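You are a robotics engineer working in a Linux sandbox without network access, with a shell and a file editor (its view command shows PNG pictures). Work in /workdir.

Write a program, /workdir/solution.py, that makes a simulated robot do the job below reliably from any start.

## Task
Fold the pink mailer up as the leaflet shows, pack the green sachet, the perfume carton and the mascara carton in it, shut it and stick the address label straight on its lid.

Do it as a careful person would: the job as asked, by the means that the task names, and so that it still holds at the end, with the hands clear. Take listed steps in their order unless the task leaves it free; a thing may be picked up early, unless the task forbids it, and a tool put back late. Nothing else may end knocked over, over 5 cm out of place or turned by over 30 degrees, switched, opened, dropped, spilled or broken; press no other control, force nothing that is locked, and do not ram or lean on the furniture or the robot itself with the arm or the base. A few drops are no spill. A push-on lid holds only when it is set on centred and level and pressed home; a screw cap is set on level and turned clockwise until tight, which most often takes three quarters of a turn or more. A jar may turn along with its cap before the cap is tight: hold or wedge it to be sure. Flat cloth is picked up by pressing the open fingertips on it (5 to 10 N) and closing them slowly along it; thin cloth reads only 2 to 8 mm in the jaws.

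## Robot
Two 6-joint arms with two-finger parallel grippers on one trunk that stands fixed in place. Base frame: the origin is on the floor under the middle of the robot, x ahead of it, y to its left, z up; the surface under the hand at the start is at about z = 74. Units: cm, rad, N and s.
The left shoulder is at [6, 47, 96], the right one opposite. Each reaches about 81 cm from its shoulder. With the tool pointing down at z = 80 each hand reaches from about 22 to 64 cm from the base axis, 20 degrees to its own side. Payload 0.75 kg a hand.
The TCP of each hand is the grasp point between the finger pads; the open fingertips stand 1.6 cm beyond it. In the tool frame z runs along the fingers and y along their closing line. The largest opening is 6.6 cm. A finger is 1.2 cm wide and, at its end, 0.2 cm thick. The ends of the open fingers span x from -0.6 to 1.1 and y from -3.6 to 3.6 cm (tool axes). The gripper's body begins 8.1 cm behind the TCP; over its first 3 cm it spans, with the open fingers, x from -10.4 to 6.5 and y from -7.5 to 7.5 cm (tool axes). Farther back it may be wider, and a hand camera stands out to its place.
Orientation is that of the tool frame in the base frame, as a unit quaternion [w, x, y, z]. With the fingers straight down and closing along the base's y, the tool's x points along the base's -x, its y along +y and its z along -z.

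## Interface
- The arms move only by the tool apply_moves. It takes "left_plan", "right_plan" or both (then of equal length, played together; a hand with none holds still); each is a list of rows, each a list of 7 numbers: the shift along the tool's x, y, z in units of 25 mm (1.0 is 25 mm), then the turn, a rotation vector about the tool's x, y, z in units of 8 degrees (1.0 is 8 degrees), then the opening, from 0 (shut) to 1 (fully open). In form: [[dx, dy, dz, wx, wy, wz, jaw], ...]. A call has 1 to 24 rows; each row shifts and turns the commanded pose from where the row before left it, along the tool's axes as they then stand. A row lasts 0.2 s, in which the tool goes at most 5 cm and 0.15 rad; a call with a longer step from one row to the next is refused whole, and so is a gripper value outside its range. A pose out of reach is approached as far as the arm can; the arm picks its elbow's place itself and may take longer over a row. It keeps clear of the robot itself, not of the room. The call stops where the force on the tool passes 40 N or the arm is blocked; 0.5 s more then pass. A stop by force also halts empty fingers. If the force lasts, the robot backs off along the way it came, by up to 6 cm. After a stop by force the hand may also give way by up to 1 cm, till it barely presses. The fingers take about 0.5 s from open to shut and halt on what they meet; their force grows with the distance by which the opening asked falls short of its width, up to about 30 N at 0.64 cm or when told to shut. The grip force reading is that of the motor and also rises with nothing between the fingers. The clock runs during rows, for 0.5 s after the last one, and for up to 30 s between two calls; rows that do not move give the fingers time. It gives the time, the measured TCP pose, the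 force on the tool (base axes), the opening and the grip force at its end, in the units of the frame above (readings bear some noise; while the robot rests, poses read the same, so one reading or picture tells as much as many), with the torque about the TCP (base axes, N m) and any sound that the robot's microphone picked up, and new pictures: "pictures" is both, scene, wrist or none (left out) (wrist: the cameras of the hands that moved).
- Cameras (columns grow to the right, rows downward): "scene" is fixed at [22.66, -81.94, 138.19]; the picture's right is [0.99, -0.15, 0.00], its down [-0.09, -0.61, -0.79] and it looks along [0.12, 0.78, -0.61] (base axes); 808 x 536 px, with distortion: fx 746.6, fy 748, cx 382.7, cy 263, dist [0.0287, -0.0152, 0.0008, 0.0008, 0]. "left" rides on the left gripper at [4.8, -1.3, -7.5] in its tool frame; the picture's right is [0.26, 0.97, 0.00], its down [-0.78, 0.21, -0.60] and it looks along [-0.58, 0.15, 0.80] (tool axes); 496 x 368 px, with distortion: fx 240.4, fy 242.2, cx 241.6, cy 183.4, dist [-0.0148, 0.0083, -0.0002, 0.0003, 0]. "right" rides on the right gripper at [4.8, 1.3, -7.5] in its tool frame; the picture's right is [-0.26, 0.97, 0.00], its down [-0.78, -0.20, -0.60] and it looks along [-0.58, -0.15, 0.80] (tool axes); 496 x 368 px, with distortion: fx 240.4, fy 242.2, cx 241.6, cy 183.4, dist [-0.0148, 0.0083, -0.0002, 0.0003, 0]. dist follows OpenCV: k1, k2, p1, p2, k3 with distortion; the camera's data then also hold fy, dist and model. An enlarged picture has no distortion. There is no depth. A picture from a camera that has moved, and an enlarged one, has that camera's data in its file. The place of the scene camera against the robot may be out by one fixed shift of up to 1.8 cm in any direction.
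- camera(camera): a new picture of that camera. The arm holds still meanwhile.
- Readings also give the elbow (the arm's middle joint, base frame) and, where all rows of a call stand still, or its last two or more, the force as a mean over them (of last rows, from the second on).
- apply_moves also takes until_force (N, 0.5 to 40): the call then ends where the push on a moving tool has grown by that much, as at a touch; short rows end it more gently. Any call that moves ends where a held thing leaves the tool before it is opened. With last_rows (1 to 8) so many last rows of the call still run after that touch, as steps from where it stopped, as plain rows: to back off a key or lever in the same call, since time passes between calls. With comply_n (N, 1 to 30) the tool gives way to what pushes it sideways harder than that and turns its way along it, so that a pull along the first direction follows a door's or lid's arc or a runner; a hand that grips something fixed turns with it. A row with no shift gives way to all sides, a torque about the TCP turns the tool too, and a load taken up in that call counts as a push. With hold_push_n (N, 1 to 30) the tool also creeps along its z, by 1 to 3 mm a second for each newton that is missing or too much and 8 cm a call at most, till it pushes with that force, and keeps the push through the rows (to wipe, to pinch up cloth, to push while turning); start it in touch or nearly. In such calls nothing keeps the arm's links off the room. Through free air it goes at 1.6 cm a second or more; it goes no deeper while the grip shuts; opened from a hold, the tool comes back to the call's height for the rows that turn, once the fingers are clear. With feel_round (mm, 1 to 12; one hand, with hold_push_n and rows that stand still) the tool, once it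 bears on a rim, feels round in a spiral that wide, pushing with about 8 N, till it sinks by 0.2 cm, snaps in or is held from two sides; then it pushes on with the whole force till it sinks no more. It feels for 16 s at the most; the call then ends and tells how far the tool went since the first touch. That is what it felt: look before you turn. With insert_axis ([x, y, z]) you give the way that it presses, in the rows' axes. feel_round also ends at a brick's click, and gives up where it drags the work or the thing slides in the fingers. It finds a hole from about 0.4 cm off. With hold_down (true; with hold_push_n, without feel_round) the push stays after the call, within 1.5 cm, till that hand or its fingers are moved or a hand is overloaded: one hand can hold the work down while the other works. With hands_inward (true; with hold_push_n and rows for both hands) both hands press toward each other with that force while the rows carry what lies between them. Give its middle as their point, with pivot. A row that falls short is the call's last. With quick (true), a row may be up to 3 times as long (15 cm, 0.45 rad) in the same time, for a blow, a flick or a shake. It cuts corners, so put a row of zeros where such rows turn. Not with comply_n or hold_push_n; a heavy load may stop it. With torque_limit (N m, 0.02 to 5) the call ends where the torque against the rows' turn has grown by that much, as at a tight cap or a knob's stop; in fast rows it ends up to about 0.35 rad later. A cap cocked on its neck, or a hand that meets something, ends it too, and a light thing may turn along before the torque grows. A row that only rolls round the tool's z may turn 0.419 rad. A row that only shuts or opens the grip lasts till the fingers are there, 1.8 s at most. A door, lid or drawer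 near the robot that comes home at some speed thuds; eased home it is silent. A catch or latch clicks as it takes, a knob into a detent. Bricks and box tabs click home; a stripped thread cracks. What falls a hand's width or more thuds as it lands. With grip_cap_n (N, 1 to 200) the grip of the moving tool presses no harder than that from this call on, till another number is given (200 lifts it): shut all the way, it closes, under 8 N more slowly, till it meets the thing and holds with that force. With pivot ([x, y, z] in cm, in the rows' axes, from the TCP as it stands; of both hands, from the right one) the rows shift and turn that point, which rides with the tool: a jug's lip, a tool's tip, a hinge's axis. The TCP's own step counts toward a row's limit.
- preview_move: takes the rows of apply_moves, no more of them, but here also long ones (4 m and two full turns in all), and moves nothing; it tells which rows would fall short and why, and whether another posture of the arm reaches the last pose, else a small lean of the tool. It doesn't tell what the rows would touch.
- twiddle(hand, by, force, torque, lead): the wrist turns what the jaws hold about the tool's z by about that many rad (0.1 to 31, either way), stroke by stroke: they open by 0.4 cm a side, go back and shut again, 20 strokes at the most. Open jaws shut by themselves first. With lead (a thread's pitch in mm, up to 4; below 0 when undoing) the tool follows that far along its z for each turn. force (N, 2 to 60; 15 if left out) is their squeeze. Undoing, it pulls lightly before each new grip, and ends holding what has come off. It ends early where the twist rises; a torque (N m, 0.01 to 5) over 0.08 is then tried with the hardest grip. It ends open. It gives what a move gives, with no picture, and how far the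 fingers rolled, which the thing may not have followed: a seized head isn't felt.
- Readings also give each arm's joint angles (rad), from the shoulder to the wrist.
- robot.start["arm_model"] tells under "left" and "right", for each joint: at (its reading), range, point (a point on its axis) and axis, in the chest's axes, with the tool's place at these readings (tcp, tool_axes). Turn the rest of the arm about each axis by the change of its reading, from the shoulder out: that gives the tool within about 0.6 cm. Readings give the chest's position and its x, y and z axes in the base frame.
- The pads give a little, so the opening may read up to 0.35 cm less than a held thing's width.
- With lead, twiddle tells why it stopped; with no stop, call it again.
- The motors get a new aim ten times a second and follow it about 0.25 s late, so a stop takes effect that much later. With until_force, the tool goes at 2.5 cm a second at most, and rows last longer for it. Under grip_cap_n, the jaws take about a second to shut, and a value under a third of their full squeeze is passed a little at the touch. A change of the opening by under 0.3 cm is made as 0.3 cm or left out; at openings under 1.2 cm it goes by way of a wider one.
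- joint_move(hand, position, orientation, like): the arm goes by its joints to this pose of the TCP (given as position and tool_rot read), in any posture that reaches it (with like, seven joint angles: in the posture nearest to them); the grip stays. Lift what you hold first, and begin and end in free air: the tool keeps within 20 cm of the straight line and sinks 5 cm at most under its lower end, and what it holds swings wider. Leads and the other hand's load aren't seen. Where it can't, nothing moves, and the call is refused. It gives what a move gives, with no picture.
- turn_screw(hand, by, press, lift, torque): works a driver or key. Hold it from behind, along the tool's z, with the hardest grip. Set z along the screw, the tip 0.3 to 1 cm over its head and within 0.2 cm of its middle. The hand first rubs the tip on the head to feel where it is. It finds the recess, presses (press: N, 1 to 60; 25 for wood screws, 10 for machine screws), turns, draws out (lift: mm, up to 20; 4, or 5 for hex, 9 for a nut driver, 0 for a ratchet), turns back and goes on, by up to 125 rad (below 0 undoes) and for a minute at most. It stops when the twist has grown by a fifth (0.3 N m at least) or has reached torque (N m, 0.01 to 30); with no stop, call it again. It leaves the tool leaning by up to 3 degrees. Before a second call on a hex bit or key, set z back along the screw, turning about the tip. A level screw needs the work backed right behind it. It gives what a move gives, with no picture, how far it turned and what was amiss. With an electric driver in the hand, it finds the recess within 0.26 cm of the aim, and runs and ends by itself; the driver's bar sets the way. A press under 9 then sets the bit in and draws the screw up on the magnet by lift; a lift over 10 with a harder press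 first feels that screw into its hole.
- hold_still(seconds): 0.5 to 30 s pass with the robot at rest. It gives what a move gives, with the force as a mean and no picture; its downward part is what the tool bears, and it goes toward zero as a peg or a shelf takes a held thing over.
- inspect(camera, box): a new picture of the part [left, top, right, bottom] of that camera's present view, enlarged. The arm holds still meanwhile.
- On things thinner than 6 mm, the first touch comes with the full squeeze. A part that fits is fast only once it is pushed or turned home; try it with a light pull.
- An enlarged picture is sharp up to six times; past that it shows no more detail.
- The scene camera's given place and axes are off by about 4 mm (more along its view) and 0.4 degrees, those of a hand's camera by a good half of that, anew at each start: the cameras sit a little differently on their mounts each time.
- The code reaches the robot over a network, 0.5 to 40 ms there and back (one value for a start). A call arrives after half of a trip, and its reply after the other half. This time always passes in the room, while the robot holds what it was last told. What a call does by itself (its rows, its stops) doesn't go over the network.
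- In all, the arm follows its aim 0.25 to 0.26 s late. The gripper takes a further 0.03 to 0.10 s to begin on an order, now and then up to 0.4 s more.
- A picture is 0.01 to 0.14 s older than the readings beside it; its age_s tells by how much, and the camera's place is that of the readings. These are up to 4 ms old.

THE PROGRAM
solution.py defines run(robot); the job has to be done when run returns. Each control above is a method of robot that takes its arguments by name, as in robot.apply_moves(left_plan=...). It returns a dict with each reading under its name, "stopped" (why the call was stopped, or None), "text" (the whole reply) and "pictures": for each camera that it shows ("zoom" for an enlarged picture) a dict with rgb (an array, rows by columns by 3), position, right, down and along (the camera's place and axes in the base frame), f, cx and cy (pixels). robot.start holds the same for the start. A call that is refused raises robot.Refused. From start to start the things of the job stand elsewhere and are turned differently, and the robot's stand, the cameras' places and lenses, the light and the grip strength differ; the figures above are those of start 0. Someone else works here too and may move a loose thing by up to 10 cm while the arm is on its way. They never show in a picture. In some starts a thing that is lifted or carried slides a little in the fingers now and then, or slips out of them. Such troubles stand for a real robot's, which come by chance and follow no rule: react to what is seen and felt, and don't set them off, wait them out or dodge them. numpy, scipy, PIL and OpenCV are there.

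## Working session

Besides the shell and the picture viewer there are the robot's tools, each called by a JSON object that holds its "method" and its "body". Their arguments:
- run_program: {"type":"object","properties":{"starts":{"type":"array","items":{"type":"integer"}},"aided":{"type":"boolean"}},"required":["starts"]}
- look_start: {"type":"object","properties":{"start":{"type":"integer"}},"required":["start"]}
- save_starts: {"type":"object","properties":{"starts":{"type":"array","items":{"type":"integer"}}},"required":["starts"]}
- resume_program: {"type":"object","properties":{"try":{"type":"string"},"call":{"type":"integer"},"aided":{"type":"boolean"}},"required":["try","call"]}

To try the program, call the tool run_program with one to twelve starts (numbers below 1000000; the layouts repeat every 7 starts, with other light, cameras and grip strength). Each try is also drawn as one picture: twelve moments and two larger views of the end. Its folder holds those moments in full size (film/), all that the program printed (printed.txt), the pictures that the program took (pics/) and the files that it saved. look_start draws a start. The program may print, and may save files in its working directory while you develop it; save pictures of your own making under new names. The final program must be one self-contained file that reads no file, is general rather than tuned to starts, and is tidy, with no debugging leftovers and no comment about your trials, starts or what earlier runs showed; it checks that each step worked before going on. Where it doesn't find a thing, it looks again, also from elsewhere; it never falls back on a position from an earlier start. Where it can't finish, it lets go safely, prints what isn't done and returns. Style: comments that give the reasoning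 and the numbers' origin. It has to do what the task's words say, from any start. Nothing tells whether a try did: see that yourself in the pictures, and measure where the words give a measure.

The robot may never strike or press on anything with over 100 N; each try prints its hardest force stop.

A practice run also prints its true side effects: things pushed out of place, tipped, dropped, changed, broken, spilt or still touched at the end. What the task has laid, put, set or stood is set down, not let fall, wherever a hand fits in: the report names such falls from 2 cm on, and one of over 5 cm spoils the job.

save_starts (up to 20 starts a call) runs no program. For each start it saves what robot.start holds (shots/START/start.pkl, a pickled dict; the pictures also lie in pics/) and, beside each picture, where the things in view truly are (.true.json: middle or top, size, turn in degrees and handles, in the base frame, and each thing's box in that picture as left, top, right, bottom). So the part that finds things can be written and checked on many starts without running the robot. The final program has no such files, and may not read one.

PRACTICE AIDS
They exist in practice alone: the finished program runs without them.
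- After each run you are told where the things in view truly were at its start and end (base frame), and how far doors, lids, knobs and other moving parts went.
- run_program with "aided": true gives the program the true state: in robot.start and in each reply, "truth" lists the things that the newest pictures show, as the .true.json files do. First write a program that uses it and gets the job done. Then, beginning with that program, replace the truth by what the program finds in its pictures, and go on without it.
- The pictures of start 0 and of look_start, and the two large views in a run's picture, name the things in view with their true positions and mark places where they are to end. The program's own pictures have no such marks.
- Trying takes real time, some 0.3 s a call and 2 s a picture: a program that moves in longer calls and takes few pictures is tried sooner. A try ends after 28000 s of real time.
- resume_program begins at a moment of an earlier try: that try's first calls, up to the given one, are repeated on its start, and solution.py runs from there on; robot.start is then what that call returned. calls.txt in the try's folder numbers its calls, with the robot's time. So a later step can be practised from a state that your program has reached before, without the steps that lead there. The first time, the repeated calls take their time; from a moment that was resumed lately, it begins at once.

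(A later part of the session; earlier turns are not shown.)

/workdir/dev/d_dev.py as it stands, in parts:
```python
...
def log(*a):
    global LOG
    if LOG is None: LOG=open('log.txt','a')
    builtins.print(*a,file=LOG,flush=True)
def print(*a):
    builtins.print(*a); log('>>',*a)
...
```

```bash
cd /workdir/runs; cut -c1-210 063_start2/log.txt | head -175
```

```text
1 3 calibrate<place_blank l 5.2 12.7 16.0 F 7 -6 -1 w6.6/0; r 2.8 13.3 16.0 F -6 4 -0 w6.6/0;  | 37.0 -1.5 5.1
2 6 calibrate<place_blank l 5.1 11.6 14.0 F 7 -3 -4 w6.6/0; r 2.9 12.5 13.9 F 5 -2 -3 w6.6/0;  | 37.0 -1.5 5.1
3 12 calibrate<place_blank l 3.2 13.8 15.0 F 7 -6 -2 w6.6/0; r 0.6 14.2 14.9 F 7 -3 -1 w6.6/0;  | 37.0 -1.5 5.1
4 13 calibrate<place_blank  | 37.0 -1.5 5.1
5 14 calibrate<place_blank l 3.2 13.8 14.9 F 6 -6 -1 w0.0/25;  | 37.0 -1.5 5.1
6 16 park<withdraw l -2.1 23.1 17.2 F 4 -5 0 w6.6/0; r -2.2 23.0 17.1 F 6 -3 0 w6.6/0;  | 37.0 -1.5 5.1
   LOOK 0.3s pose err 0.3 0.5 0.4 |  | unseen []
== mark job0 call 6 t 16.0
7 22 park<withdraw l 3.1 13.2 1.2 F -0 2 -4 w0.0/25; r 2.7 12.7 1.2 F 1 0 -4 w0.0/25;  | 38.2 0.5 -0.7
8 26 park<withdraw l -2.1 23.0 17.2 F 6 -4 -1 w6.6/0; r -2.1 23.1 17.1 F 5 -4 -1 w6.6/0;  | 38.2 0.5 -0.7
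   LOOK 0.3s pose err 0.3 0.5 0.6 |  | unseen []
== mark job0 call 8 t 26.3
== mark done square the blank up call 8 t 26.3
>> done: square the blank up 8 26
9 30 lift_edge<crease_front l -9.9 3.0 4.5 F -2 5 1 w6.6/0; r 4.6 -0.6 2.9 F -7 5 3 w0.0/25;  | 38.2 0.5 -0.5
   LOOK 0.2s pose err 0.4 0.5 0.2 |  | unseen []
10 33 pry<lift_edge l -10.0 3.4 0.2 F -4 7 7 w6.6/0; r 4.4 -0.4 0.1 F -6 5 21 w0.0/25;  | 38.2 0.5 -0.5
11 35 pry<lift_edge l -8.4 3.4 0.6 F -16 5 -5 w6.6/0; r 4.5 -0.3 0.2 F 7 3 20 w0.0/25; F=4 | 38.3 0.5 -0.9
12 37 pry<lift_edge l -7.6 3.3 3.5 F -12 3 -2 w6.6/1; r 4.5 -0.3 0.1 F 9 1 19 w0.0/25; F=30 | 38.3 0.4 -0.3
13 40 lift_edge<crease_front l -9.7 2.8 5.9 F 2 -4 -4 w6.6/0; r 4.3 -0.5 2.5 F 7 -5 -4 w0.0/25; F=10 | 38.3 0.3 -0.2
   LOOK 0.3s pose err 0.3 0.5 0.3 |  | unseen []
14 45 park<withdraw l -2.2 23.2 17.2 F 5 -4 -1 w6.6/0; r -2.1 23.1 17.1 F 7 -3 -1 w6.6/0;  | 38.3 0.3 -0.3
   LOOK 0.2s pose err 0.3 0.5 0.4 |  | unseen []
== mark job1 call 14 t 44.7
15 50 lift_edge<crease_wing l 17.2 11.9 5.6 F -9 5 2 w6.6/0; r 17.1 2.9 2.8 F -11 6 2 w0.0/25;  | 38.3 0.3 -0.3
   LOOK 0.2s pose err 0.5 0.5 0.4 |  | unseen []
16 52 pry<lift_edge l 17.2 11.9 1.4 F -15 10 11 w6.6/0; r 17.0 2.9 0.2 F -1 1 20 w0.0/25;  | 38.4 0.4 -0.2
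17 54 pry<lift_edge l 17.2 10.7 1.5 F -4 18 -3 w6.6/1; r 17.0 2.9 0.1 F -8 15 19 w0.0/25; Lw=1 | 38.5 0.5 -0.5
18 56 pry<lift_edge l 14.6 5.3 4.5 F -4 2 -2 w6.6/0; r 17.1 2.7 0.2 F -5 7 18 w0.0/25; Lw=0 | 38.6 0.8 -1.0
19 57 pry<lift_edge l 14.9 5.1 5.1 F -10 7 0 w6.6/0;  | 38.6 0.8 -1.0
20 59 lift_edge<crease_wing l 17.4 11.4 7.0 F 9 -6 -3 w6.6/0; r 16.7 2.9 2.2 F 11 -8 -5 w0.0/25;  | 38.3 0.7 -1.4
   LOOK 0.4s pose err 0.5 0.5 0.4 |  | unseen []
21 62 pry<lift_edge l 16.7 11.6 1.3 F -9 4 2 w6.6/0; r 17.0 3.1 0.2 F -0 2 21 w0.0/25;  | 38.4 0.7 -1.5
22 64 pry<lift_edge l 17.2 10.7 1.6 F -9 20 0 w6.6/1; r 17.1 3.1 0.1 F -1 13 20 w0.0/25; Lw=2 | 38.5 0.9 -2.0
23 66 pry<lift_edge l 17.5 9.6 4.6 F -7 14 4 w6.6/1; r 17.2 3.2 0.2 F -6 12 21 w0.0/25; Lw=36 | 38.6 1.0 -2.6
24 67 pry<lift_edge l 17.3 7.2 6.5 F -5 10 10 w6.6/0; r 17.1 3.1 0.2 F -0 8 21 w0.0/25; Lw=70 | 38.6 1.0 -2.5
25 69 lift_edge<crease_wing l 17.2 11.3 7.1 F 12 -5 -3 w6.6/0; r 16.8 3.2 2.1 F 10 -6 -5 w0.0/25; Lw=32 | 38.3 0.9 -2.9
   LOOK 0.4s pose err 0.5 0.5 0.5 |  | unseen []
26 74 park<withdraw l -2.2 23.0 17.1 F 6 -3 -0 w6.6/0; r -2.0 23.0 16.9 F 5 -4 -2 w6.6/0;  | 38.3 0.9 -2.9
   LOOK 0.3s pose err 0.3 0.5 0.5 |  | unseen []
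== mark job1 call 26 t 74.5
27 80 raise_back<achieve l 16.4 15.5 11.8 F 1 -1 2 w6.6/0; r 0.3 -3.1 2.9 F -3 6 3 w0.0/25;  | 38.3 0.9 -3.0
28 84 raise_back<achieve l 16.2 14.9 11.0 F 10 -2 -4 w6.6/0;  | 38.3 0.9 -3.0
   LOOK 0.3s pose err 0.4 0.5 0.7 |  | unseen []
29 88 raise_back<achieve l 16.6 6.6 2.8 F -9 7 6 w6.6/0; r 0.2 -3.0 0.1 F -1 3 19 w0.0/25;  | 38.3 0.9 -3.0
30 93 raise_back<achieve l -0.6 7.7 9.8 F 7 -2 -5 w6.6/1; B=105 Lid=6 | 38.3 0.9 -3.0
31 95 raise_back<achieve l 2.2 5.1 10.8 F 4 -2 7 w0.2/27; B=108 Lid=-0 Lw=6 | 38.3 0.9 -3.1
32 96 raise_back<achieve r 0.2 -2.8 0.7 F 2 -7 -5 w0.0/25;  | 38.3 0.9 -3.1
33 98 raise_back<achieve r -4.4 19.9 5.2 F 2 -4 -3 w0.0/25;  | 38.3 0.9 -3.0
34 100 raise_back<achieve l -1.3 5.2 9.0 F 4 -4 2 w0.2/26; B=128 Lid=-2 | 38.2 1.0 -3.6
35 101 raise_back<achieve l -3.0 5.5 7.0 F 3 -2 9 w0.2/26; B=139 Lid=6 Lbe=-4 | 38.3 1.1 -4.5
37 111 raise_back<achieve l 6.7 5.5 11.4 F -3 2 7 w0.2/26; B=88 Lid=-3 Lo=2 Lbe=-1 Lw=9 | 39.2 0.4 1.0 z74.4 t2
38 116 park<withdraw l 1.0 20.7 16.5 F 8 -1 -0 w5.8/0; r -2.0 23.0 17.2 F 1 -1 -3 w6.6/0; Lo=0 Lw=17 | 39.3 0.4 1.5
39 118 park<withdraw l -2.1 22.9 17.1 F 7 -2 -0 w6.5/0;  | 39.3 0.4 1.5
   LOOK 1.0s pose err 0.2 0.5 0.4 | B 80/88? Lid 0/-3? | unseen []
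== mark job1 call 39 t 118.4
40 124 raise_front<achieve l -9.9 -2.2 5.5 F -4 10 0 w6.5/0; r 2.2 7.4 3.1 F -5 4 3 w0.0/25; B=81 Lid=-1 Rbe=-1 | 39.3 0.4 1.5
   LOOK 0.3s pose err 0.3 0.5 0.4 |  | unseen []
41 126 pry<raise_front l -10.0 -2.2 0.8 F -1 2 2 w6.5/0; r 1.9 7.6 0.2 F -3 5 21 w0.0/25;  | 39.3 0.5 1.6
42 128 pry<raise_front l -8.2 -2.0 0.3 F -11 5 -3 w6.6/2; r 2.0 7.6 0.2 F 4 3 19 w0.0/25;  | 39.4 0.5 1.6
43 130 pry<raise_front l -6.5 -2.2 3.3 F -11 5 1 w6.6/2; r 2.0 7.6 0.2 F -0 4 19 w0.0/25; F=43 | 39.4 0.5 1.4
44 132 pry<raise_front l -2.6 -2.3 5.0 F -11 12 2 w6.6/2; r 2.0 7.6 0.2 F 0 5 20 w0.0/25; F=86 | 39.4 0.5 1.3
45 134 raise_front<achieve l 0.0 -1.8 3.6 F -10 13 13 w2.0/1; r 2.1 7.5 0.3 F 0 1 16 w0.0/25; F=143 B=80 Lfe=-15 Rfe=-15 | 39.8 0.7 -0.6
47 146 park<withdraw l -2.2 23.1 17.2 F 5 -4 -0 w6.5/0; r -1.6 20.9 15.6 F 1 1 -3 w4.2/0; F?146 Lfe=-11 Rfe=-11 | 39.3 0.1 -2.0
48 147 park<withdraw r -1.9 23.0 17.2 F 0 -0 -4 w6.6/0;  | 39.3 0.1 -2.0
   LOOK 0.8s pose err 0.2 0.5 0.5 | F 87/146? | unseen []
== mark job1 call 48 t 147.4
== mark done raise the front and back walls call 48 t 147.4
>> done: raise the front and back walls 48 147
49 152 fold_ears<achieve l 0.1 15.6 6.2 F -5 2 3 w5.2/0; r -0.9 2.8 2.7 F -1 0 3 w0.0/25; F=85 B=78 | 39.3 0.1 -2.0
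   LOOK 0.3s pose err 0.3 0.5 0.5 |  | unseen []
50 155 fold_ear<fold_ears l 5.3 13.2 1.5 F -5 2 3 w4.0/0; r -1.0 3.0 0.1 F -1 2 19 w0.0/25;  | 39.3 0.1 -2.0
51 156 fold_ear<fold_ears l 1.3 12.3 1.9 F 8 -2 -5 w4.0/0; Lbe=48 | 39.3 0.1 -2.0
52 157 fold_ear<fold_ears l 0.3 9.0 2.5 F 4 -1 -6 w2.8/0; Lbe=94 | 39.3 0.1 -2.0
53 158 fold_ear<fold_ears l 1.0 6.8 2.7 F -3 3 -2 w2.5/0; B=75 Lbe=120 | 39.3 0.1 -2.1
54 160 fold_ear<fold_ears l 3.0 5.3 2.3 F -5 5 4 w3.3/0; B=68 Lbe=154 | 39.3 0.1 -2.1
56 166 fold_ear<fold_ears l -0.0 15.8 5.1 F 5 -2 -5 w3.3/0; Lbe=90 | 39.3 0.1 -2.0
57 168 fold_ear<fold_ears l -5.9 13.3 1.6 F -3 2 3 w4.0/0;  | 39.3 0.1 -2.0
58 169 fold_ear<fold_ears l -3.0 13.0 1.8 F -6 1 4 w4.0/0; F=86 Lfe=15 | 39.3 0.1 -2.0
59 170 fold_ear<fold_ears l -1.0 12.2 1.8 F -6 4 4 w4.0/0; F=89 Lfe=47 | 39.3 0.1 -2.0
60 172 fold_ear<fold_ears l -0.8 9.5 1.9 F -5 4 3 w1.5/0; F=86 Lfe=90 | 39.3 0.1 -2.0
61 173 fold_ear<fold_ears l -2.0 7.3 1.8 F -3 4 3 w0.0/25; F=81 Lfe=120 | 39.3 0.1 -2.0
62 174 fold_ear<fold_ears l -4.3 5.8 1.7 F -4 4 3 w0.0/25; F=73 Lfe=157 | 39.3 0.1 -2.1
64 180 fold_ear<fold_ears l 0.1 15.8 5.3 F -3 0 -4 w0.0/25; Lfe=90 | 39.3 0.1 -2.0
65 185 park<withdraw l -2.1 23.1 17.1 F 6 -3 -0 w6.6/0; r -2.0 22.9 17.1 F -0 -0 -3 w6.6/0;  | 39.2 0.0 -2.0
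   LOOK 1.0s pose err 0.3 0.5 0.4 |  | unseen []
== mark job2 call 65 t 184.7
66 190 fold_ears<achieve l -1.3 2.7 2.9 F -2 2 2 w0.0/24; r 0.3 15.8 6.1 F -2 2 2 w5.4/0;  | 39.2 0.0 -2.1
   LOOK 0.3s pose err 0.3 0.5 0.4 |  | unseen []
67 193 fold_ear<fold_ears l -1.4 2.8 0.2 F -2 3 20 w0.0/25; r 5.7 13.2 1.5 F -4 2 3 w4.0/0;  | 39.2 0.0 -1.9
68 194 fold_ear<fold_ears r 1.5 12.4 2.1 F 6 -0 -6 w4.0/0; B=76 Rbe=47 | 39.2 0.0 -1.9
69 195 fold_ear<fold_ears r 0.6 9.2 2.9 F 0 1 -5 w2.8/0; Rbe=93 | 39.2 0.0 -1.9
70 196 fold_ear<fold_ears r 1.7 6.8 3.4 F -4 4 3 w2.5/0; B=72 Rbe=123 | 39.2 0.0 -1.9
71 197 fold_ear<fold_ears r 3.4 5.3 2.3 F -4 4 5 w3.3/0; B=68 Rbe=159 | 39.2 0.0 -1.9
73 203 fold_ear<fold_ears r 0.1 15.8 5.0 F 5 -3 -4 w3.3/0; B=66 Rbe=92 | 39.2 0.0 -1.9
74 205 fold_ear<fold_ears r -5.9 13.3 1.5 F -0 3 3 w3.9/0;  | 39.2 0.0 -1.9
75 206 fold_ear<fold_ears r -3.1 13.0 1.8 F -5 1 3 w3.9/1; F=87 Rfe=13 | 39.2 0.0 -1.9
76 207 fold_ear<fold_ears r -1.4 12.3 2.1 F -5 4 2 w3.9/1; Rfe=44 | 39.2 0.0 -1.9
77 208 fold_ear<fold_ears r -1.0 9.7 2.5 F -3 5 3 w1.5/0; F=86 Rfe=91 | 39.2 -0.0 -2.0
78 210 fold_ear<fold_ears r -2.2 7.4 2.4 F -3 4 3 w0.0/24; F=80 Rfe=121 | 39.2 -0.0 -2.0
79 210 fold_ear<fold_ears r -4.5 5.9 1.8 F -3 3 3 w0.0/25; F=76 Rfe=160 | 39.2 -0.0 -2.0
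81 217 fold_ear<fold_ears r 0.3 15.9 5.2 F 2 -2 -5 w0.0/25; Rfe=93 | 39.2 -0.0 -2.0
82 222 park<withdraw l -2.1 23.0 17.3 F 1 -2 -3 w6.6/0; r -2.0 23.0 17.1 F 6 -2 0 w6.6/0;  | 39.2 0.0 -2.0
   LOOK 1.0s pose err 0.2 0.5 0.4 |  | unseen []
== mark job2 call 82 t 221.6
83 228 straighten<achieve l -1.3 2.7 0.2 F 0 0 19 w0.0/25; r -8.5 7.6 5.8 F -3 4 2 w0.0/25;  | 39.2 0.0 -1.9
84 229 straighten<achieve r -6.3 6.8 4.8 F -6 5 1 w0.0/25; F=92 | 39.2 0.0 -1.9
86 237 straighten<achieve r 6.0 12.1 12.3 F 9 -4 -1 w0.0/25; F=86 B=92 Lid=4 Rw=3 | 39.2 -0.0 -2.0
88 246 park<withdraw l -1.9 20.0 15.2 F -1 -0 -3 w3.3/0; r -2.0 23.1 17.0 F 6 -3 -0 w6.6/0; Rw=2 | 39.1 0.1 -1.8
89 248 park<withdraw l -2.1 23.1 17.2 F 0 -1 -4 w6.6/0;  | 39.1 0.1 -1.8
   LOOK 0.7s pose err 0.2 0.5 0.3 | B 83/92? Lid 0/4? | unseen []
== mark job2 call 89 t 248.2
== mark done fold the ears in call 89 t 248.2
>> done: fold the ears in 89 248
90 253 lift_edge<crease_side l -1.1 2.5 3.2 F 2 -1 2 w0.0/26; r 0.0 20.3 5.3 F 1 -0 3 w6.6/0; B=82 Lid=1 | 39.1 0.1 -1.9
   LOOK 0.3s pose err 0.3 0.5 0.3 |  | unseen []
91 256 pry<lift_edge l -1.3 2.8 0.1 F -1 1 18 w0.0/25; r -0.3 20.3 0.9 F -3 3 6 w6.6/0;  | 39.1 0.1 -1.9
92 258 pry<lift_edge l -1.3 2.8 0.1 F -3 13 16 w0.0/25; r 0.2 18.9 2.1 F -3 18 -2 w6.6/2; Rt=4 Ri=5 | 39.2 0.3 -0.9
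93 260 pry<lift_edge l -1.3 2.4 0.2 F 0 5 13 w0.0/24; r -1.0 15.8 5.3 F -0 -0 -5 w6.6/0; Rt=-0 Ri=-0 | 39.2 -0.1 -0.9
94 262 pry<lift_edge l -1.3 2.3 0.3 F -1 3 14 w0.0/25; r -0.6 12.7 6.9 F -5 5 0 w6.6/0;  | 39.2 -0.1 -0.9
95 263 pry<lift_edge l -1.3 2.3 0.3 F 2 0 15 w0.0/26; r -0.5 10.9 7.4 F -4 5 0 w6.6/0;  | 39.1 -0.1 -0.9
96 266 lift_edge<crease_side l -1.4 2.7 2.8 F -0 -2 -4 w0.0/25; r 0.1 18.9 9.5 F 2 -3 -4 w6.6/0; B=81 | 39.0 0.1 -0.9
   LOOK 0.8s pose err 0.3 0.5 0.4 |  | unseen ['Rt', 'Ri']
97 269 pry<lift_edge l -1.2 3.0 0.2 F 2 -1 18 w0.0/26; r -0.4 20.0 3.6 F 1 0 3 w6.6/0;  | 39.1 0.1 -0.9
98 271 pry<lift_edge l -1.2 2.9 0.2 F -1 11 19 w0.0/26; r -0.3 19.2 1.0 F -5 17 -4 w6.6/1;  | 39.1 0.1 -0.6
99 274 pry<lift_edge l -1.3 2.5 0.3 F -2 9 15 w0.0/25; r -1.1 15.8 4.5 F -1 -0 -4 w6.6/0;  | 39.0 -0.2 0.2
100 276 pry<lift_edge l -1.3 2.5 0.2 F -1 4 16 w0.0/25; r -0.7 13.7 6.5 F -4 4 1 w6.6/0;  | 39.0 -0.2 -0.0
101 277 pry<lift_edge l -1.3 2.5 0.3 F -2 5 15 w0.0/26; r -0.5 10.9 7.3 F -5 4 0 w6.6/0;  | 39.0 -0.2 -0.0
102 280 lift_edge<crease_side l -1.6 2.8 2.6 F 0 -1 -4 w0.0/25; r -0.0 18.9 9.4 F 1 -1 -4 w6.6/0;  | 38.9 -0.0 0.1
   LOOK 0.8s pose err 0.3 0.5 0.3 | Lfe 93/90 | unseen ['Rt', 'Ri']
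103 283 pry<lift_edge l -1.1 3.0 0.1 F 1 0 19 w0.0/25; r -0.3 19.9 3.5 F 0 -2 3 w6.6/0;  | 38.9 -0.0 0.1
104 285 pry<lift_edge l -1.1 3.0 0.1 F -4 14 21 w0.0/25; r -0.3 19.2 1.0 F -5 16 -4 w6.6/1;  | 38.9 -0.0 0.1
105 288 pry<lift_edge l -1.0 2.9 0.2 F 1 11 17 w0.0/25; r 0.2 18.5 3.9 F -3 15 1 w6.6/1; Rt=12 Ri=15 | 39.0 0.0 1.0
106 290 pry<lift_edge l -1.0 2.9 0.2 F 2 4 18 w0.0/24; r 0.0 13.7 7.3 F -4 5 10 w6.5/0; Rt=5 Ri=80 | 39.0 0.0 1.1
107 291 pry<lift_edge l -1.1 2.9 0.2 F 1 2 17 w0.0/25; r -0.5 10.8 7.3 F -4 5 0 w6.6/0; Ri=42 | 39.0 0.0 1.1
108 294 lift_edge<crease_side l -1.2 3.0 2.7 F 0 -0 -4 w0.0/25; r -0.1 18.9 9.3 F -1 -0 -4 w6.6/0; Rt=-0 | 38.9 0.2 0.9
   LOOK 0.8s pose err 0.3 0.5 0.3 | Rt 15/-0 Ri 27/42 | unseen ['Rt', 'Ri']
109 299 lift_side<fold_side l -1.2 2.9 0.2 F 0 0 18 w0.0/25; r 0.2 17.6 4.1 F -3 5 2 w0.2/32; Ro=3 Rt=6 Ri=63 | 38.9 0.2 0.9
110 301 lift_side<fold_side r 0.2 14.5 9.5 F 7 -4 -3 w0.2/32; Ro=56 Rt=-2 Ri=17 | 38.9 0.2 0.7
111 304 lift_side<fold_side r -0.2 16.8 7.6 F 1 -1 1 w5.3/0; Ro=24 Rt=0 Ri=30 | 38.8 0.1 0.6
   LOOK 0.8s pose err 0.3 0.4 0.4 | Rt 6/0 Ri 25/30 | unseen ['Rt', 'Ri']
112 308 lift_side<fold_side r -3.9 13.8 3.9 F 0 1 -0 w0.2/26; Ro=42 Ri=8 | 38.8 0.1 0.6
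113 311 lift_side<fold_side r -3.6 15.5 0.6 F -5 6 5 w0.2/26; Ro=4 Rt=101 Ri=4 | 38.9 0.2 0.6
115 319 lift_side<fold_side r -3.6 13.5 4.9 F -5 8 2 w0.2/26; Ro=48 Rt=54 Ri=5 | 38.9 0.2 0.7
116 322 lift_side<fold_side r -3.8 14.2 12.2 F -0 0 -4 w5.3/0; Rt=58 Ri=19 | 38.9 -0.4 0.8
   LOOK 0.8s pose err 0.3 0.9 0.4 | Ro 19/48? | unseen ['Rt', 'Ri']
117 326 raise_side<fold_side r -0.7 15.4 1.1 F -6 7 6 w0.0/23; Ro=15 Rt=63 | 38.9 0.2 1.3
118 328 raise_side<fold_side r -0.7 9.1 4.8 F -3 4 -1 w0.0/24; B=80 Ro=90 Rt=57 Ri=21 | 39.4 0.8 4.3
120 336 raise_side<fold_side r -1.1 15.4 5.3 F 4 -2 -4 w4.8/0; Ro=50 | 39.4 0.7 4.2
   LOOK 1.0s pose err 0.3 0.4 0.3 | Rt 64/57 Ri 16/21 | unseen ['Rt', 'Ri']
121 340 roll_side<fold_side r -0.9 7.8 5.7 F -2 5 -2 w4.8/1; Ro=91 Ri=30 Rbe=93 | 39.4 0.7 4.4
122 342 roll_side<fold_side r -0.7 7.4 4.4 F -4 5 3 w4.5/1; Rt=67 Ri=49 Rfe=94 Rbe=95 | 39.4 0.7 4.4
123 344 roll_side<fold_side l -3.1 13.9 11.3 F 4 -5 -1 w0.0/25; Ro=87 Rt=71 Rfe=93 Rbe=90 | 39.4 1.1 4.1
  !! ['stopped in row 7 (right hand): the held thing left the tool; the commanded pose is now the measured one']
124 347 lock_side<fold_side r -0.8 8.9 2.6 F 0 0 1 w2.2/2; B=81 Ro=89 Rt=69 Ri=103 Rfe=89 | 39.3 0.9 5.0
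125 348 lock_side<fold_side l -3.1 14.0 11.4 F 1 -2 0 w0.0/25; r -1.0 9.2 2.4 F 4 -6 -0 w2.2/2; Ri=104 | 39.2 0.6 5.2
126 349 lock_side<fold_side r -0.9 9.1 2.9 F 3 -4 5 w1.3/32; Ro=90 Rt=65 Ri=114 | 39.2 0.8 5.0 z74.4 t2
127 350 lock_side<fold_side r -1.1 9.5 0.9 F 4 -6 17 w1.7/10; B=82 Rt=70 Ri=110 | 39.0 0.6 5.2
128 352 lock_side<fold_side r -1.1 8.8 2.2 F 4 -6 -4 w4.0/1; F=84 Ro=88 Rt=67 Ri=83 | 39.3 -0.5 4.0 z74.9 t6
129 354 lock_side<fold_side r -0.9 9.0 2.7 F 4 -8 0 w2.2/9; F=82 Ro=91 Rt=70 Ri=104 Rfe=92 Rbe=92 | 39.1 0.7 6.0 z75.1 t8
130 356 lock_side<fold_side r -0.9 8.9 3.1 F 1 -3 6 w1.3/30; Rt=68 Ri=112 Rfe=90 Rbe=90 | 39.2 1.0 5.0 z75.2 t7
131 358 lock_side<fold_side r -1.4 9.4 0.8 F 3 -5 22 w1.7/13; Lfe=90 Lbe=89 Rt=71 Ri=109 | 38.9 0.7 5.4
  !! ['stopped in row 3 (right hand): the force on the tool passed its limit at 40 N (the readings are from after the stop); the commanded pose is now the measured one']
132 359 lock_side<fold_side r -1.6 9.6 0.6 F -2 3 5 w2.6/0; Rt=69 | 38.9 0.7 5.5
>> trouble with the right side wall: stopped in row 3 (right hand): the force on the tool passed its limit at 40 N (the readings are from after the stop); the commanded pose is now the measured one
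133 361 back_off<withdraw l -3.1 15.7 17.2 F -0 1 -4 w2.0/0; r -3.3 8.5 6.1 F 0 -0 -3 w4.6/0; Lid=0 | 39.1 1.5 4.4
134 365 park<withdraw l -2.0 23.0 17.3 F -0 0 -3 w6.6/0; r -2.1 23.0 17.0 F 5 -3 -2 w6.4/0;  | 39.1 1.5 4.4
   LOOK 1.1s pose err 0.2 0.4 0.5 | Ri 104/109? | unseen ['Rt']
== mark job3 call 134 t 365.0
135 372 lock_side<fold_side r -1.1 8.1 2.8 F -4 7 2 w3.4/0;  | 39.1 1.5 4.4
136 373 lock_side<fold_side r -1.0 9.3 2.5 F 3 -4 -0 w2.3/0;  | 39.1 1.6 4.5
137 374 lock_side<fold_side r -0.9 9.1 2.8 F 3 -4 4 w1.3/33; Rt=64 Ri=116 | 39.1 1.5 5.0 z74.3 t1
138 375 lock_side<fold_side r -1.1 9.4 0.9 F 5 -5 16 w1.7/10; Rt=73 Ri=108 | 39.0 1.5 4.9
139 377 lock_side<fold_side r -1.0 8.6 2.5 F 3 -7 -3 w4.0/0; Ro=90 Rt=70 | 38.9 1.7 4.6
140 379 lock_side<fold_side r -0.9 9.3 2.5 F 3 -3 0 w2.4/0;  | 39.0 1.6 4.6
```

```bash
cd /workdir/runs; cut -c1-190 063_start2/log.txt | sed -n 176,235p
```

```text
141 380 lock_side<fold_side r -0.8 9.3 2.7 F 3 -5 3 w1.3/32; Rt=65 Ri=115 | 39.0 1.4 5.0 z74.3 t1
142 382 lock_side<fold_side r -1.0 9.6 0.9 F 2 -3 23 w1.6/13; Rt=74 Ri=106 | 38.9 1.3 5.0
143 383 lock_side<fold_side r -1.1 8.6 2.4 F 5 -7 -3 w4.0/0;  | 39.0 2.0 4.4
144 385 lock_side<fold_side r -1.0 9.4 2.4 F 3 -6 -1 w2.2/0; Ri=105 | 38.9 1.6 4.8
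145 387 lock_side<fold_side r -0.9 9.2 2.8 F 3 -3 4 w1.3/32; Rt=69 Ri=111 | 39.0 1.5 6.0 z74.4 t2
146 389 lock_side<fold_side r -1.4 9.7 0.6 F 1 0 26 w1.7/14; Rt=78 Ri=102 | 38.7 1.2 5.5
147 391 lock_side<fold_side r -1.1 8.7 2.4 F 4 -5 -3 w4.0/0; F=83 B=83 | 38.9 2.6 3.8
148 396 park<withdraw l -2.2 23.1 17.1 F 4 -4 -1 w6.6/0; r -2.1 22.9 17.2 F -1 -1 -5 w6.6/0;  | 38.9 2.6 3.7
   LOOK 1.0s pose err 0.2 0.4 0.4 |  | unseen ['Rt']
== mark job3 call 148 t 395.5
149 402 lock_side<fold_side r -1.0 8.1 2.8 F -4 7 2 w3.4/0;  | 38.9 2.6 3.8
150 403 lock_side<fold_side r -1.0 9.3 2.4 F 3 -4 -0 w2.3/0;  | 38.9 2.6 3.8
151 404 lock_side<fold_side r -0.8 9.2 2.9 F 3 -6 4 w1.3/32; Rt=71 Ri=109 | 38.9 2.6 5.0 z74.4 t1
  !! ['heard: click, click']
152 406 lock_side<fold_side r -1.1 9.6 0.9 F 2 -4 17 w1.7/11; Rt=80 Ri=100 | 38.7 2.5 4.7
153 407 lock_side<fold_side r -1.0 8.7 2.4 F 5 -7 -3 w4.0/0; F=88 B=88 Ri=99 | 38.5 3.0 4.0
154 412 park<withdraw l -2.2 23.0 17.1 F 5 -4 -1 w6.6/0; r -1.9 22.8 17.4 F 5 -3 -0 w6.4/0;  | 38.6 3.0 3.7
   LOOK 1.0s pose err 0.2 0.4 0.3 |  | unseen ['Rt']
== mark job3 call 154 t 412.0
== mark done lock the right side wall call 154 t 412.0
>> done: lock the right side wall 154 412
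155 417 lift_edge<crease_side l -0.1 20.5 5.3 F 1 -0 3 w6.6/0; r -1.1 2.5 3.0 F 1 -1 3 w0.0/24;  | 38.6 3.0 3.7
   LOOK 0.3s pose err 0.3 0.4 0.7 |  | unseen []
  !! ['stopped in row 8 (left hand): the force on the tool passed its limit at 46 N (the readings are from after the stop); the commanded pose is now the measured one']
156 420 pry<lift_edge l 0.1 19.9 2.9 F -3 2 4 w6.6/0; r -1.3 2.6 0.2 F -1 2 3 w0.0/24;  | 38.6 3.0 3.7
>> trouble with the left side wall: stopped in row 8 (left hand): the force on the tool passed its limit at 46 N (the readings are from after the stop); the commanded pose is now the measure
157 422 back_off<withdraw l -0.2 21.8 8.4 F 3 -2 -2 w6.6/0; r -1.5 4.4 5.8 F 6 -7 -3 w2.0/0;  | 38.6 2.5 3.9
158 427 park<withdraw l -2.0 23.2 17.0 F -0 1 -3 w6.6/0; r -2.1 23.1 17.3 F -1 1 -3 w6.6/0;  | 38.6 2.5 3.8
   LOOK 0.8s pose err 0.2 0.4 0.4 |  | unseen ['Lt', 'Li']
== mark job4 call 158 t 426.6
159 432 lift_edge<crease_side l -0.1 20.7 5.1 F 1 -0 3 w6.6/0; r -1.1 2.8 2.9 F 1 1 2 w0.0/25;  | 38.6 2.5 3.9
   LOOK 0.6s pose err 0.3 0.4 0.7 |  | unseen ['Lt', 'Li']
  !! ['stopped in row 8 (left hand): the force on the tool passed its limit at 51 N (the readings are from after the stop); the commanded pose is now the measured one']
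160 434 pry<lift_edge l -0.1 20.4 2.3 F 1 -2 -3 w6.6/0; r -1.2 2.9 0.1 F -1 2 4 w0.0/25;  | 38.6 2.5 3.9
>> trouble with the left side wall: stopped in row 8 (left hand): the force on the tool passed its limit at 51 N (the readings are from after the stop); the commanded pose is now the measure
161 436 back_off<withdraw l -0.3 22.3 8.4 F 1 -2 -3 w6.6/0; r -1.4 4.6 5.7 F 6 -6 -4 w2.0/0;  | 38.7 1.9 3.9
162 441 park<withdraw l -1.9 23.4 17.5 F -1 2 -4 w6.6/0; r -2.1 23.2 17.1 F -0 0 -2 w6.6/0;  | 38.7 1.9 3.9
   LOOK 0.8s pose err 0.2 0.4 0.5 |  | unseen ['Lt', 'Li']
== mark job4 call 162 t 441.0
163 446 lift_edge<crease_side l 0.1 20.7 5.8 F 1 -1 2 w6.6/0; r -1.0 2.7 3.0 F 1 -1 2 w0.0/24;  | 38.7 1.9 3.9
   LOOK 0.6s pose err 0.4 0.5 0.8 | Rt 83/80 | unseen ['Lt', 'Li']
164 449 pry<lift_edge l -0.0 20.8 1.3 F -1 2 4 w6.6/0; r -1.1 2.9 0.2 F -4 4 18 w0.0/24;  | 38.7 1.9 3.9
165 451 pry<lift_edge l -0.4 17.1 3.3 F -0 0 -4 w6.6/0; r -1.1 2.0 0.2 F -1 8 13 w0.0/24;  | 38.6 2.8 3.4
166 453 pry<lift_edge l -0.4 16.7 5.6 F -1 1 -4 w6.6/0; r -1.1 2.0 0.2 F 2 3 12 w0.0/24;  | 38.6 2.8 3.4
167 455 pry<lift_edge l -0.4 13.5 7.1 F -5 5 1 w6.6/0; r -1.2 2.1 0.1 F 1 -0 12 w0.0/24;  | 38.6 2.8 3.5
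168 457 pry<lift_edge l -0.3 11.4 7.6 F -5 4 1 w6.6/0; r -1.1 2.0 0.2 F 1 -1 13 w0.0/24;  | 38.6 2.8 3.5
169 460 lift_edge<crease_side l -0.0 19.5 9.6 F -1 -0 -5 w6.6/0; r -0.9 2.4 3.0 F 2 -2 -4 w0.0/24;  | 38.5 2.5 3.4
   LOOK 0.8s pose err 0.3 0.4 0.6 |  | unseen ['Lt', 'Li']
170 462 pry<lift_edge l 0.1 20.2 3.9 F 2 -2 2 w6.6/0; r -1.1 2.9 0.1 F -0 2 19 w0.0/24;  | 38.5 2.5 3.4
171 464 pry<lift_edge l -0.5 17.6 2.0 F -2 1 -3 w6.6/0; r -1.1 2.3 0.1 F -1 7 12 w0.0/24;  | 38.5 3.1 3.3
172 467 pry<lift_edge l -0.5 16.7 4.8 F -2 2 -4 w6.6/0; r -1.3 1.9 0.2 F -2 8 12 w0.0/24;  | 38.3 3.4 3.2
173 469 pry<lift_edge l -0.3 15.0 7.2 F -4 4 2 w6.6/0; r -1.3 1.9 0.2 F -0 3 10 w0.0/23;  | 38.3 3.5 3.3
174 471 pry<lift_edge l -0.2 11.5 7.6 F -5 4 1 w6.6/0; r -1.3 1.9 0.1 F 3 -3 12 w0.0/24;  | 38.3 3.5 3.4
175 474 lift_edge<crease_side l 0.1 19.4 9.6 F -1 -0 -4 w6.6/0; r -1.3 2.3 2.8 F 1 -1 -3 w0.0/23;  | 38.1 3.1 3.4
   LOOK 0.8s pose err 0.3 0.4 0.4 |  | unseen ['Lt', 'Li']
176 477 pry<lift_edge l 0.0 20.1 4.0 F 1 -2 2 w6.6/0; r -1.0 2.9 0.1 F -3 5 20 w0.0/24;  | 38.1 3.2 3.3
  !! ['stopped in row 6 (left hand): the force on the tool passed its limit at 40 N (the readings are from after the stop); the commanded pose is now the measured one']
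177 478 pry<lift_edge l 0.4 19.5 2.4 F 4 -2 -4 w6.6/0; r -1.1 2.4 0.1 F 6 -6 1 w0.0/24;  | 38.1 3.7 3.2
>> trouble with the left side wall: stopped in row 6 (left hand): the force on the tool passed its limit at 40 N (the readings are from after the stop); the commanded pose is now the measure
178 480 back_off<withdraw l 0.1 21.5 8.5 F 4 -2 -3 w6.6/0; r -1.2 4.5 5.6 F 6 -7 -3 w2.0/0;  | 38.1 2.8 3.4
```

```bash
cd /workdir/runs; for k in 0 3 5 6; do echo S$k; grep -B3 -A2 -m1 "stopped in row" 063_start$k/log.txt | cut -c1-190; done
```

```text
S0
12 44 lift_edge<crease_front l -9.9 3.0 4.7 F -2 4 2 w6.6/0; r 4.4 -0.5 2.7 F -6 6 2 w0.0/24;  | 38.3 1.6 -0.2
   LOOK 0.3s pose err 0.0 -0.3 -0.4 |  | unseen []
13 46 pry<lift_edge l -10.1 3.5 0.1 F -4 5 5 w6.6/0; r 4.4 -0.6 0.2 F -7 8 22 w0.0/24;  | 38.4 1.7 -0.1
  !! ['stopped in row 8 (right hand): the force on the tool passed its limit at 40 N (the readings are from after the stop); the commanded pose is now the measured one']
14 49 pry<lift_edge l -8.2 2.9 1.6 F -0 -0 2 w6.6/0; r 4.4 -0.6 0.3 F 3 -3 -1 w0.0/24;  | 38.5 1.7 -0.2
>> trouble with creasing the front wall: stopped in row 8 (right hand): the force on the tool passed its limit at 40 N (the readings are from after the stop); the commanded pose is now the m
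S3
9 31 lift_edge<crease_front l -9.7 2.9 4.7 F -3 7 2 w6.6/0; r 4.5 -0.6 3.0 F -7 5 4 w0.0/15;  | 38.9 0.8 1.5
   LOOK 0.3s pose err -0.2 0.0 -0.3 |  | unseen []
10 33 pry<lift_edge l -9.7 3.1 0.3 F -2 2 6 w6.6/0; r 4.4 -0.5 0.2 F 2 -1 17 w0.0/15;  | 38.9 0.8 1.5
  !! ['stopped in row 5 (right hand): the force on the tool passed its limit at 40 N (the readings are from after the stop); the commanded pose is now the measured one']
11 34 pry<lift_edge l -8.5 3.3 0.3 F 0 1 1 w6.6/0; r 4.3 -0.6 0.2 F 1 0 2 w0.0/15;  | 39.0 0.8 1.4
>> trouble with creasing the front wall: stopped in row 5 (right hand): the force on the tool passed its limit at 40 N (the readings are from after the stop); the commanded pose is now the m
S5
11 36 pry<lift_edge l -9.9 3.3 0.3 F -1 2 3 w6.6/0; r 4.3 -0.5 0.1 F -6 5 19 w0.0/26;  | 38.1 1.2 -1.8
12 38 pry<lift_edge l -8.3 3.7 0.6 F -15 5 -5 w6.6/2; r 4.3 -0.5 0.2 F 6 4 19 w0.0/26; F=3 | 38.1 1.2 -2.0
13 40 pry<lift_edge l -7.7 3.7 3.1 F -13 6 -2 w6.6/1; r 4.3 -0.5 0.2 F 5 2 18 w0.0/26; F=27 | 38.1 1.2 -2.0
  !! ['stopped in row 2 (right hand): the force on the tool passed its limit at 40 N (the readings are from after the stop); the commanded pose is now the measured one']
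14 41 lift_edge<crease_front l -7.6 3.9 3.1 F -3 4 -1 w6.6/0; r 4.4 -0.6 0.2 F 3 -2 0 w0.0/26; F=8 | 38.3 1.2 -1.7
>> trouble with creasing the front wall: stopped in row 2 (right hand): the force on the tool passed its limit at 40 N (the readings are from after the stop); the commanded pose is now the m
S6
9 31 lift_edge<crease_front l -10.0 3.0 4.5 F -2 5 3 w6.5/0; r 4.4 -0.4 2.8 F -5 6 3 w0.0/25;  | 38.2 1.3 -1.4
   LOOK 0.3s pose err 0.2 -0.1 -0.1 |  | unseen []
10 34 pry<lift_edge l -9.8 3.1 0.4 F -4 4 7 w6.6/1; r 4.3 -0.5 0.3 F -6 5 20 w0.0/24;  | 38.2 1.3 -1.4
  !! ['stopped in row 5 (right hand): the force on the tool passed its limit at 40 N (the readings are from after the stop); the commanded pose is now the measured one']
11 35 pry<lift_edge l -8.5 3.4 0.3 F 2 -4 6 w6.6/1; r 4.4 -0.5 0.3 F 2 -1 -1 w0.0/24;  | 38.3 1.3 -1.6
>> trouble with creasing the front wall: stopped in row 5 (right hand): the force on the tool passed its limit at 40 N (the readings are from after the stop); the commanded pose is now the m
```

```bash
cd /workdir/runs; cat > ../dev/pr.py <<'EOF'
import sys,re,glob
for f in sorted(glob.glob(f'/workdir/runs/{sys.argv[1]}_start*/log.txt')):
    out=[];cur=None
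    for l in open(f):
        m=re.match(r'(\d+) \d+ (\S+)',l)
        if 'stopped in row' in l and '!!' in l: (cur if cur is not None else out).append('STOP')
        if not m: continue
        if m[2].startswith('pry<lift_edge'):
            if cur is None: cur=['@'+m[1]]
            cur+=re.findall(r'\b(?:F|Lw|[LR][oti])=-?\d+',l)
        elif cur is not None:
            out.append(' '.join(cur+['->']+re.findall(r'\b(?:F|Lw|[LR][oti])=-?\d+',l))); cur=None
    print(f.split('/')[-2]); print('  '+' | '.join(out))
EOF
python ../dev/pr.py 063
```

```text
063_start0
  @13 STOP -> | @18 F=22 -> F=6 | @24 Lw=23 Lw=25 -> Lw=7 | STOP | @37 Lw=11 Lw=65 -> Lw=30 | @107 Rt=4 Ri=4 Rt=13 Ri=30 Ri=86 Ri=42 -> Rt=-0 | @156 -> | @162 -> | @168 -> | @174 -> | @180 -> | @186 -> | @194 -> | @200 -> | @206 -> | @212 -> | @218 STOP -> | STOP | @223 -> | @227 -> | @233 STOP -> | @238 -> | @244 -> | @250 STOP ->
063_start1
  @11 F=6 F=31 -> F=10 | @17 Lw=1 Lw=2 -> | @22 Lw=72 -> Lw=34 | @91 Rt=5 Ri=5 Rt=-0 Ri=-0 -> | @97 -> | @103 Rt=14 Ri=15 Rt=5 Ri=73 Ri=45 -> Rt=-0 Ri=43 | STOP | STOP
063_start2
  @10 F=4 F=30 -> F=10 | @16 Lw=1 Lw=0 -> | @21 Lw=2 Lw=36 Lw=70 -> Lw=32 | @91 Rt=4 Ri=5 Rt=-0 Ri=-0 -> | @97 -> | @103 Rt=12 Ri=15 Rt=5 Ri=80 Ri=42 -> Rt=-0 | STOP | STOP | STOP | @156 -> | STOP | @160 -> | @164 -> | @170 -> | @176 STOP -> | STOP | @181 -> | @185 -> | @191 -> | @197 STOP ->
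063_start3
  @10 STOP -> | @15 F=4 F=28 -> F=9 | @21 Lw=2 Lw=0 -> | @26 Lw=2 -> | @31 Lw=4 Lw=69 Lw=81 -> Lw=38 | @102 -> | @108 -> | @114 -> | @120 -> | @126 -> | @132 -> | STOP | @140 -> | STOP | @144 -> | @148 -> | @154 STOP -> | STOP | @159 ->
063_start4
  @13 F=3 F=-0 -> | @17 F=1 F=23 F=28 -> F=8 | @24 Lw=7 Lw=0 -> | @29 Lw=4 Lw=1 -> | @34 Lw=35 Lw=50 -> Lw=18 | @104 Rt=4 Ri=5 Rt=0 Ri=-0 -> | @110 Rt=14 Ri=15 Rt=-1 Ri=18 -> | @116 Ro=2 Rt=3 Ri=25 Ro=15 Rt=10 Ri=39 Ro=26 Rt=15 Ri=62 -> Rt=1 Ri=28 | STOP | STOP | STOP
063_start5
  @11 F=3 F=27 STOP -> F=8 | @18 Lw=3 Lw=55 Lw=70 -> Lw=30 | @88 Rt=5 Ri=6 Rt=0 Ri=0 -> | @94 -> | @100 -> | @106 -> | @112 -> | @118 -> | @126 -> | @132 -> | @138 -> | @144 -> | @150 -> | @156 -> | STOP | @164 -> | STOP | @168 -> | STOP | @172 ->
063_start6
  @10 STOP -> | @15 F=5 F=28 -> F=8 | @21 -> | @26 Lw=3 Lw=32 Lw=36 -> Lw=14 | @96 -> | @102 -> | @108 -> | @114 -> | @120 -> | @126 -> | @134 -> | @140 -> | @146 -> | @152 -> | @158 -> | @164 -> | @172 -> | @178 -> | @184 -> | @190 -> | @196 -> | @202 -> | @210 -> | @216 -> | @222 -> | @228 -> | @234 -> | @240 -> | STOP | @248 ->
```

```bash
cd /workdir/runs; grep -A14 "^101 " 063_start3/log.txt | cut -c1-170; grep -A8 "^95 " 063_start6/log.txt | cut -c1-170;  grep -A8 "^155 " 063_start0/log.txt | cut -c1-170; grep -A16 "^87 " 063_start5/log.txt | cut -c1-170
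```

```text
101 283 lift_edge<crease_side l -1.2 2.7 3.0 F 0 -1 3 w0.0/16; r -0.2 20.6 5.3 F 0 -1 3 w6.6/0; B=83 Lid=1 | 39.9 -1.4 -1.8
   LOOK 0.3s pose err -0.4 0.0 -0.2 |  | unseen []
102 286 pry<lift_edge l -1.2 2.9 0.2 F -3 3 19 w0.0/17; r 0.1 20.1 1.7 F -3 3 15 w6.5/0;  | 39.9 -1.4 -1.7
103 288 pry<lift_edge l -1.4 2.3 0.2 F -1 10 14 w0.0/16; r -0.8 16.5 3.2 F 0 -0 -4 w6.6/0;  | 39.9 -2.0 -1.6
104 290 pry<lift_edge l -1.4 2.2 0.2 F 3 3 13 w0.0/17; r -0.8 16.2 5.4 F 0 0 -4 w6.6/0; B=82 | 39.8 -2.0 -1.6
105 292 pry<lift_edge l -1.3 2.3 0.2 F 2 -0 13 w0.0/16; r -0.6 12.9 7.1 F -4 4 1 w6.6/0;  | 39.8 -2.0 -1.6
106 293 pry<lift_edge l -1.3 2.3 0.2 F 4 -2 14 w0.0/17; r -0.7 11.1 7.3 F -5 4 2 w6.6/0;  | 39.8 -2.0 -1.6
107 296 lift_edge<crease_side l -1.6 2.8 2.5 F -0 -0 -4 w0.0/17; r -0.1 19.2 9.2 F -0 -1 -4 w6.6/0;  | 39.7 -1.7 -1.6
   LOOK 0.8s pose err -0.4 0.0 -0.3 |  | unseen ['Rt', 'Ri']
108 299 pry<lift_edge l -1.2 2.8 0.2 F -3 5 17 w0.0/17; r -0.1 20.1 3.7 F 1 -1 2 w6.6/0;  | 39.7 -1.7 -1.6
109 301 pry<lift_edge l -1.2 2.4 0.2 F 0 7 13 w0.0/16; r -0.7 17.1 1.9 F 1 0 -4 w6.6/0;  | 39.6 -2.2 -1.6
110 304 pry<lift_edge l -1.4 2.0 0.2 F -0 7 12 w0.0/16; r -0.8 16.4 4.6 F 0 -0 -4 w6.6/0; B=81 | 39.4 -2.6 -1.5
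111 306 pry<lift_edge l -1.4 2.0 0.2 F 2 -1 12 w0.0/17; r -0.8 13.8 6.7 F -4 5 1 w6.6/0;  | 39.3 -2.6 -1.6
112 308 pry<lift_edge l -1.5 2.0 0.2 F 3 -2 13 w0.0/17; r -0.6 11.1 7.5 F -5 5 1 w6.6/0;  | 39.3 -2.6 -1.6
113 310 lift_edge<crease_side l -1.4 2.3 3.1 F 2 -2 -3 w0.0/16; r -0.1 19.2 9.4 F -1 -1 -4 w6.6/0;  | 39.2 -2.3 -1.6
95 272 lift_edge<crease_side l -1.5 2.8 2.7 F -3 3 3 w0.0/26; r -0.1 20.8 5.6 F 1 -0 2 w6.6/0; B=83 Lid=1 | 39.8 0.6 -4.3
   LOOK 0.3s pose err 0.2 -0.1 0.1 |  | unseen []
96 274 pry<lift_edge l -1.6 2.8 0.3 F -2 2 21 w0.0/26; r -0.4 20.7 1.1 F -3 3 3 w6.6/0;  | 39.8 0.6 -4.3
97 277 pry<lift_edge l -1.6 2.1 0.3 F -3 11 17 w0.0/26; r -0.8 16.7 3.4 F 0 0 -4 w6.6/0;  | 39.8 -0.0 -4.1
98 279 pry<lift_edge l -1.6 2.1 0.3 F 1 4 16 w0.0/25; r -0.9 16.4 5.6 F -1 2 -5 w6.6/0;  | 39.8 -0.1 -4.1
99 281 pry<lift_edge l -1.6 2.1 0.3 F 1 1 16 w0.0/26; r -0.6 13.2 7.1 F -4 5 0 w6.6/0;  | 39.8 -0.1 -4.1
100 282 pry<lift_edge l -1.6 2.1 0.3 F 0 1 16 w0.0/26; r -0.6 11.3 7.5 F -5 6 1 w6.6/0;  | 39.8 -0.1 -4.1
101 285 lift_edge<crease_side l -1.5 2.8 2.7 F 2 -3 -4 w0.0/26; r -0.2 19.3 9.4 F -1 0 -4 w6.6/0; B=82 | 39.8 0.2 -4.1
   LOOK 0.8s pose err 0.2 -0.0 -0.0 |  | unseen ['Rt', 'Ri']
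155 443 lift_edge<crease_side l -0.2 20.8 5.3 F -0 1 2 w6.6/0; r -1.3 2.6 2.8 F 1 -1 2 w0.0/24;  | 39.6 1.0 -0.2
   LOOK 0.3s pose err -0.0 -0.3 -0.5 | Rt 82/79 Ri 97/100 | unseen []
156 445 pry<lift_edge l -0.3 20.9 1.3 F -6 6 11 w6.6/0; r -1.2 2.8 0.2 F 1 -1 21 w0.0/23;  | 39.6 1.0 -0.2
157 447 pry<lift_edge l -0.8 16.6 3.2 F -0 -1 -4 w6.6/0; r -1.3 2.5 0.2 F -1 10 16 w0.0/23;  | 39.6 1.3 -0.4
158 449 pry<lift_edge l -1.1 16.2 5.4 F 0 1 -3 w6.6/0; r -1.4 2.4 0.2 F 2 4 18 w0.0/23;  | 39.6 1.4 -0.4
159 452 pry<lift_edge l -0.7 12.9 7.0 F -5 5 1 w6.6/0; r -1.3 2.3 0.2 F -0 4 17 w0.0/23;  | 39.6 1.4 -0.4
160 453 pry<lift_edge l -0.7 11.3 7.4 F -5 4 1 w6.6/0; r -1.3 2.3 0.2 F 2 1 17 w0.0/23;  | 39.6 1.4 -0.4
161 456 lift_edge<crease_side l -0.1 19.4 9.5 F -1 -0 -5 w6.6/0; r -1.7 2.8 2.3 F 1 -2 -4 w0.0/24;  | 39.4 1.1 -0.5
   LOOK 0.8s pose err 0.0 -0.3 -0.3 | Ri 97/100 | unseen ['Lt', 'Li']
87 248 lift_edge<crease_side l -1.6 2.1 3.1 F -2 3 2 w0.0/26; r -0.1 20.7 5.4 F 1 -1 2 w6.6/0; B=78 | 39.3 0.5 1.2
   LOOK 0.4s pose err -0.1 0.0 0.2 |  | unseen []
88 251 pry<lift_edge l -1.7 2.2 0.2 F -0 -0 18 w0.0/26; r -0.4 20.6 0.9 F -2 2 4 w6.6/0;  | 39.3 0.5 1.2
89 253 pry<lift_edge l -1.6 2.3 0.2 F -2 12 17 w0.0/26; r -0.1 19.0 2.4 F -2 17 -2 w6.6/2; Rt=5 Ri=6 | 39.4 0.6 2.1
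90 255 pry<lift_edge l -1.8 1.9 0.1 F -0 4 15 w0.0/26; r -1.2 16.1 5.4 F -0 0 -5 w6.6/0; Rt=0 Ri=0 | 39.3 0.3 2.3
91 257 pry<lift_edge l -1.8 1.8 0.2 F 3 -3 13 w0.0/26; r -0.8 12.9 7.1 F -5 5 0 w6.6/0;  | 39.3 0.3 2.3
92 259 pry<lift_edge l -1.8 1.8 0.2 F 1 0 12 w0.0/26; r -0.7 11.3 7.6 F -4 4 1 w6.6/0;  | 39.3 0.3 2.3
93 262 lift_edge<crease_side l -1.7 2.4 2.8 F -1 1 -4 w0.0/26; r -0.3 19.4 9.4 F 2 -0 -4 w6.6/0;  | 39.1 0.5 2.1
   LOOK 0.9s pose err -0.1 0.1 0.2 |  | unseen ['Rt', 'Ri']
94 265 pry<lift_edge l -1.5 2.5 0.2 F 2 -2 17 w0.0/26; r -0.2 20.3 3.9 F 1 -1 3 w6.6/0;  | 39.1 0.6 2.1
95 267 pry<lift_edge l -1.6 2.1 0.2 F 1 5 16 w0.0/26; r -1.0 16.7 1.8 F -1 1 -3 w6.6/0;  | 39.1 0.3 2.3
96 269 pry<lift_edge l -1.6 2.1 0.2 F 2 6 12 w0.0/26; r -1.1 16.1 4.5 F -0 1 -4 w6.6/0;  | 39.1 0.2 2.2
97 271 pry<lift_edge l -1.6 2.0 0.2 F 2 0 13 w0.0/26; r -0.8 13.9 6.8 F -6 5 0 w6.6/0;  | 39.0 0.1 2.3
98 273 pry<lift_edge l -1.6 2.0 0.3 F 0 1 12 w0.0/26; r -0.7 11.3 7.5 F -4 5 2 w6.6/0;  | 39.0 0.1 2.2
99 276 lift_edge<crease_side l -1.8 2.5 2.8 F -1 0 -4 w0.0/25; r -0.1 19.2 9.3 F -1 -1 -4 w6.6/0;  | 38.8 0.4 2.3
   LOOK 0.9s pose err -0.1 0.1 0.1 |  | unseen ['Rt', 'Ri']
100 279 pry<lift_edge l -1.4 2.5 0.2 F 0 1 18 w0.0/26; r -0.0 20.3 3.6 F 1 -1 2 w6.6/0;  | 38.8 0.4 2.3
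```

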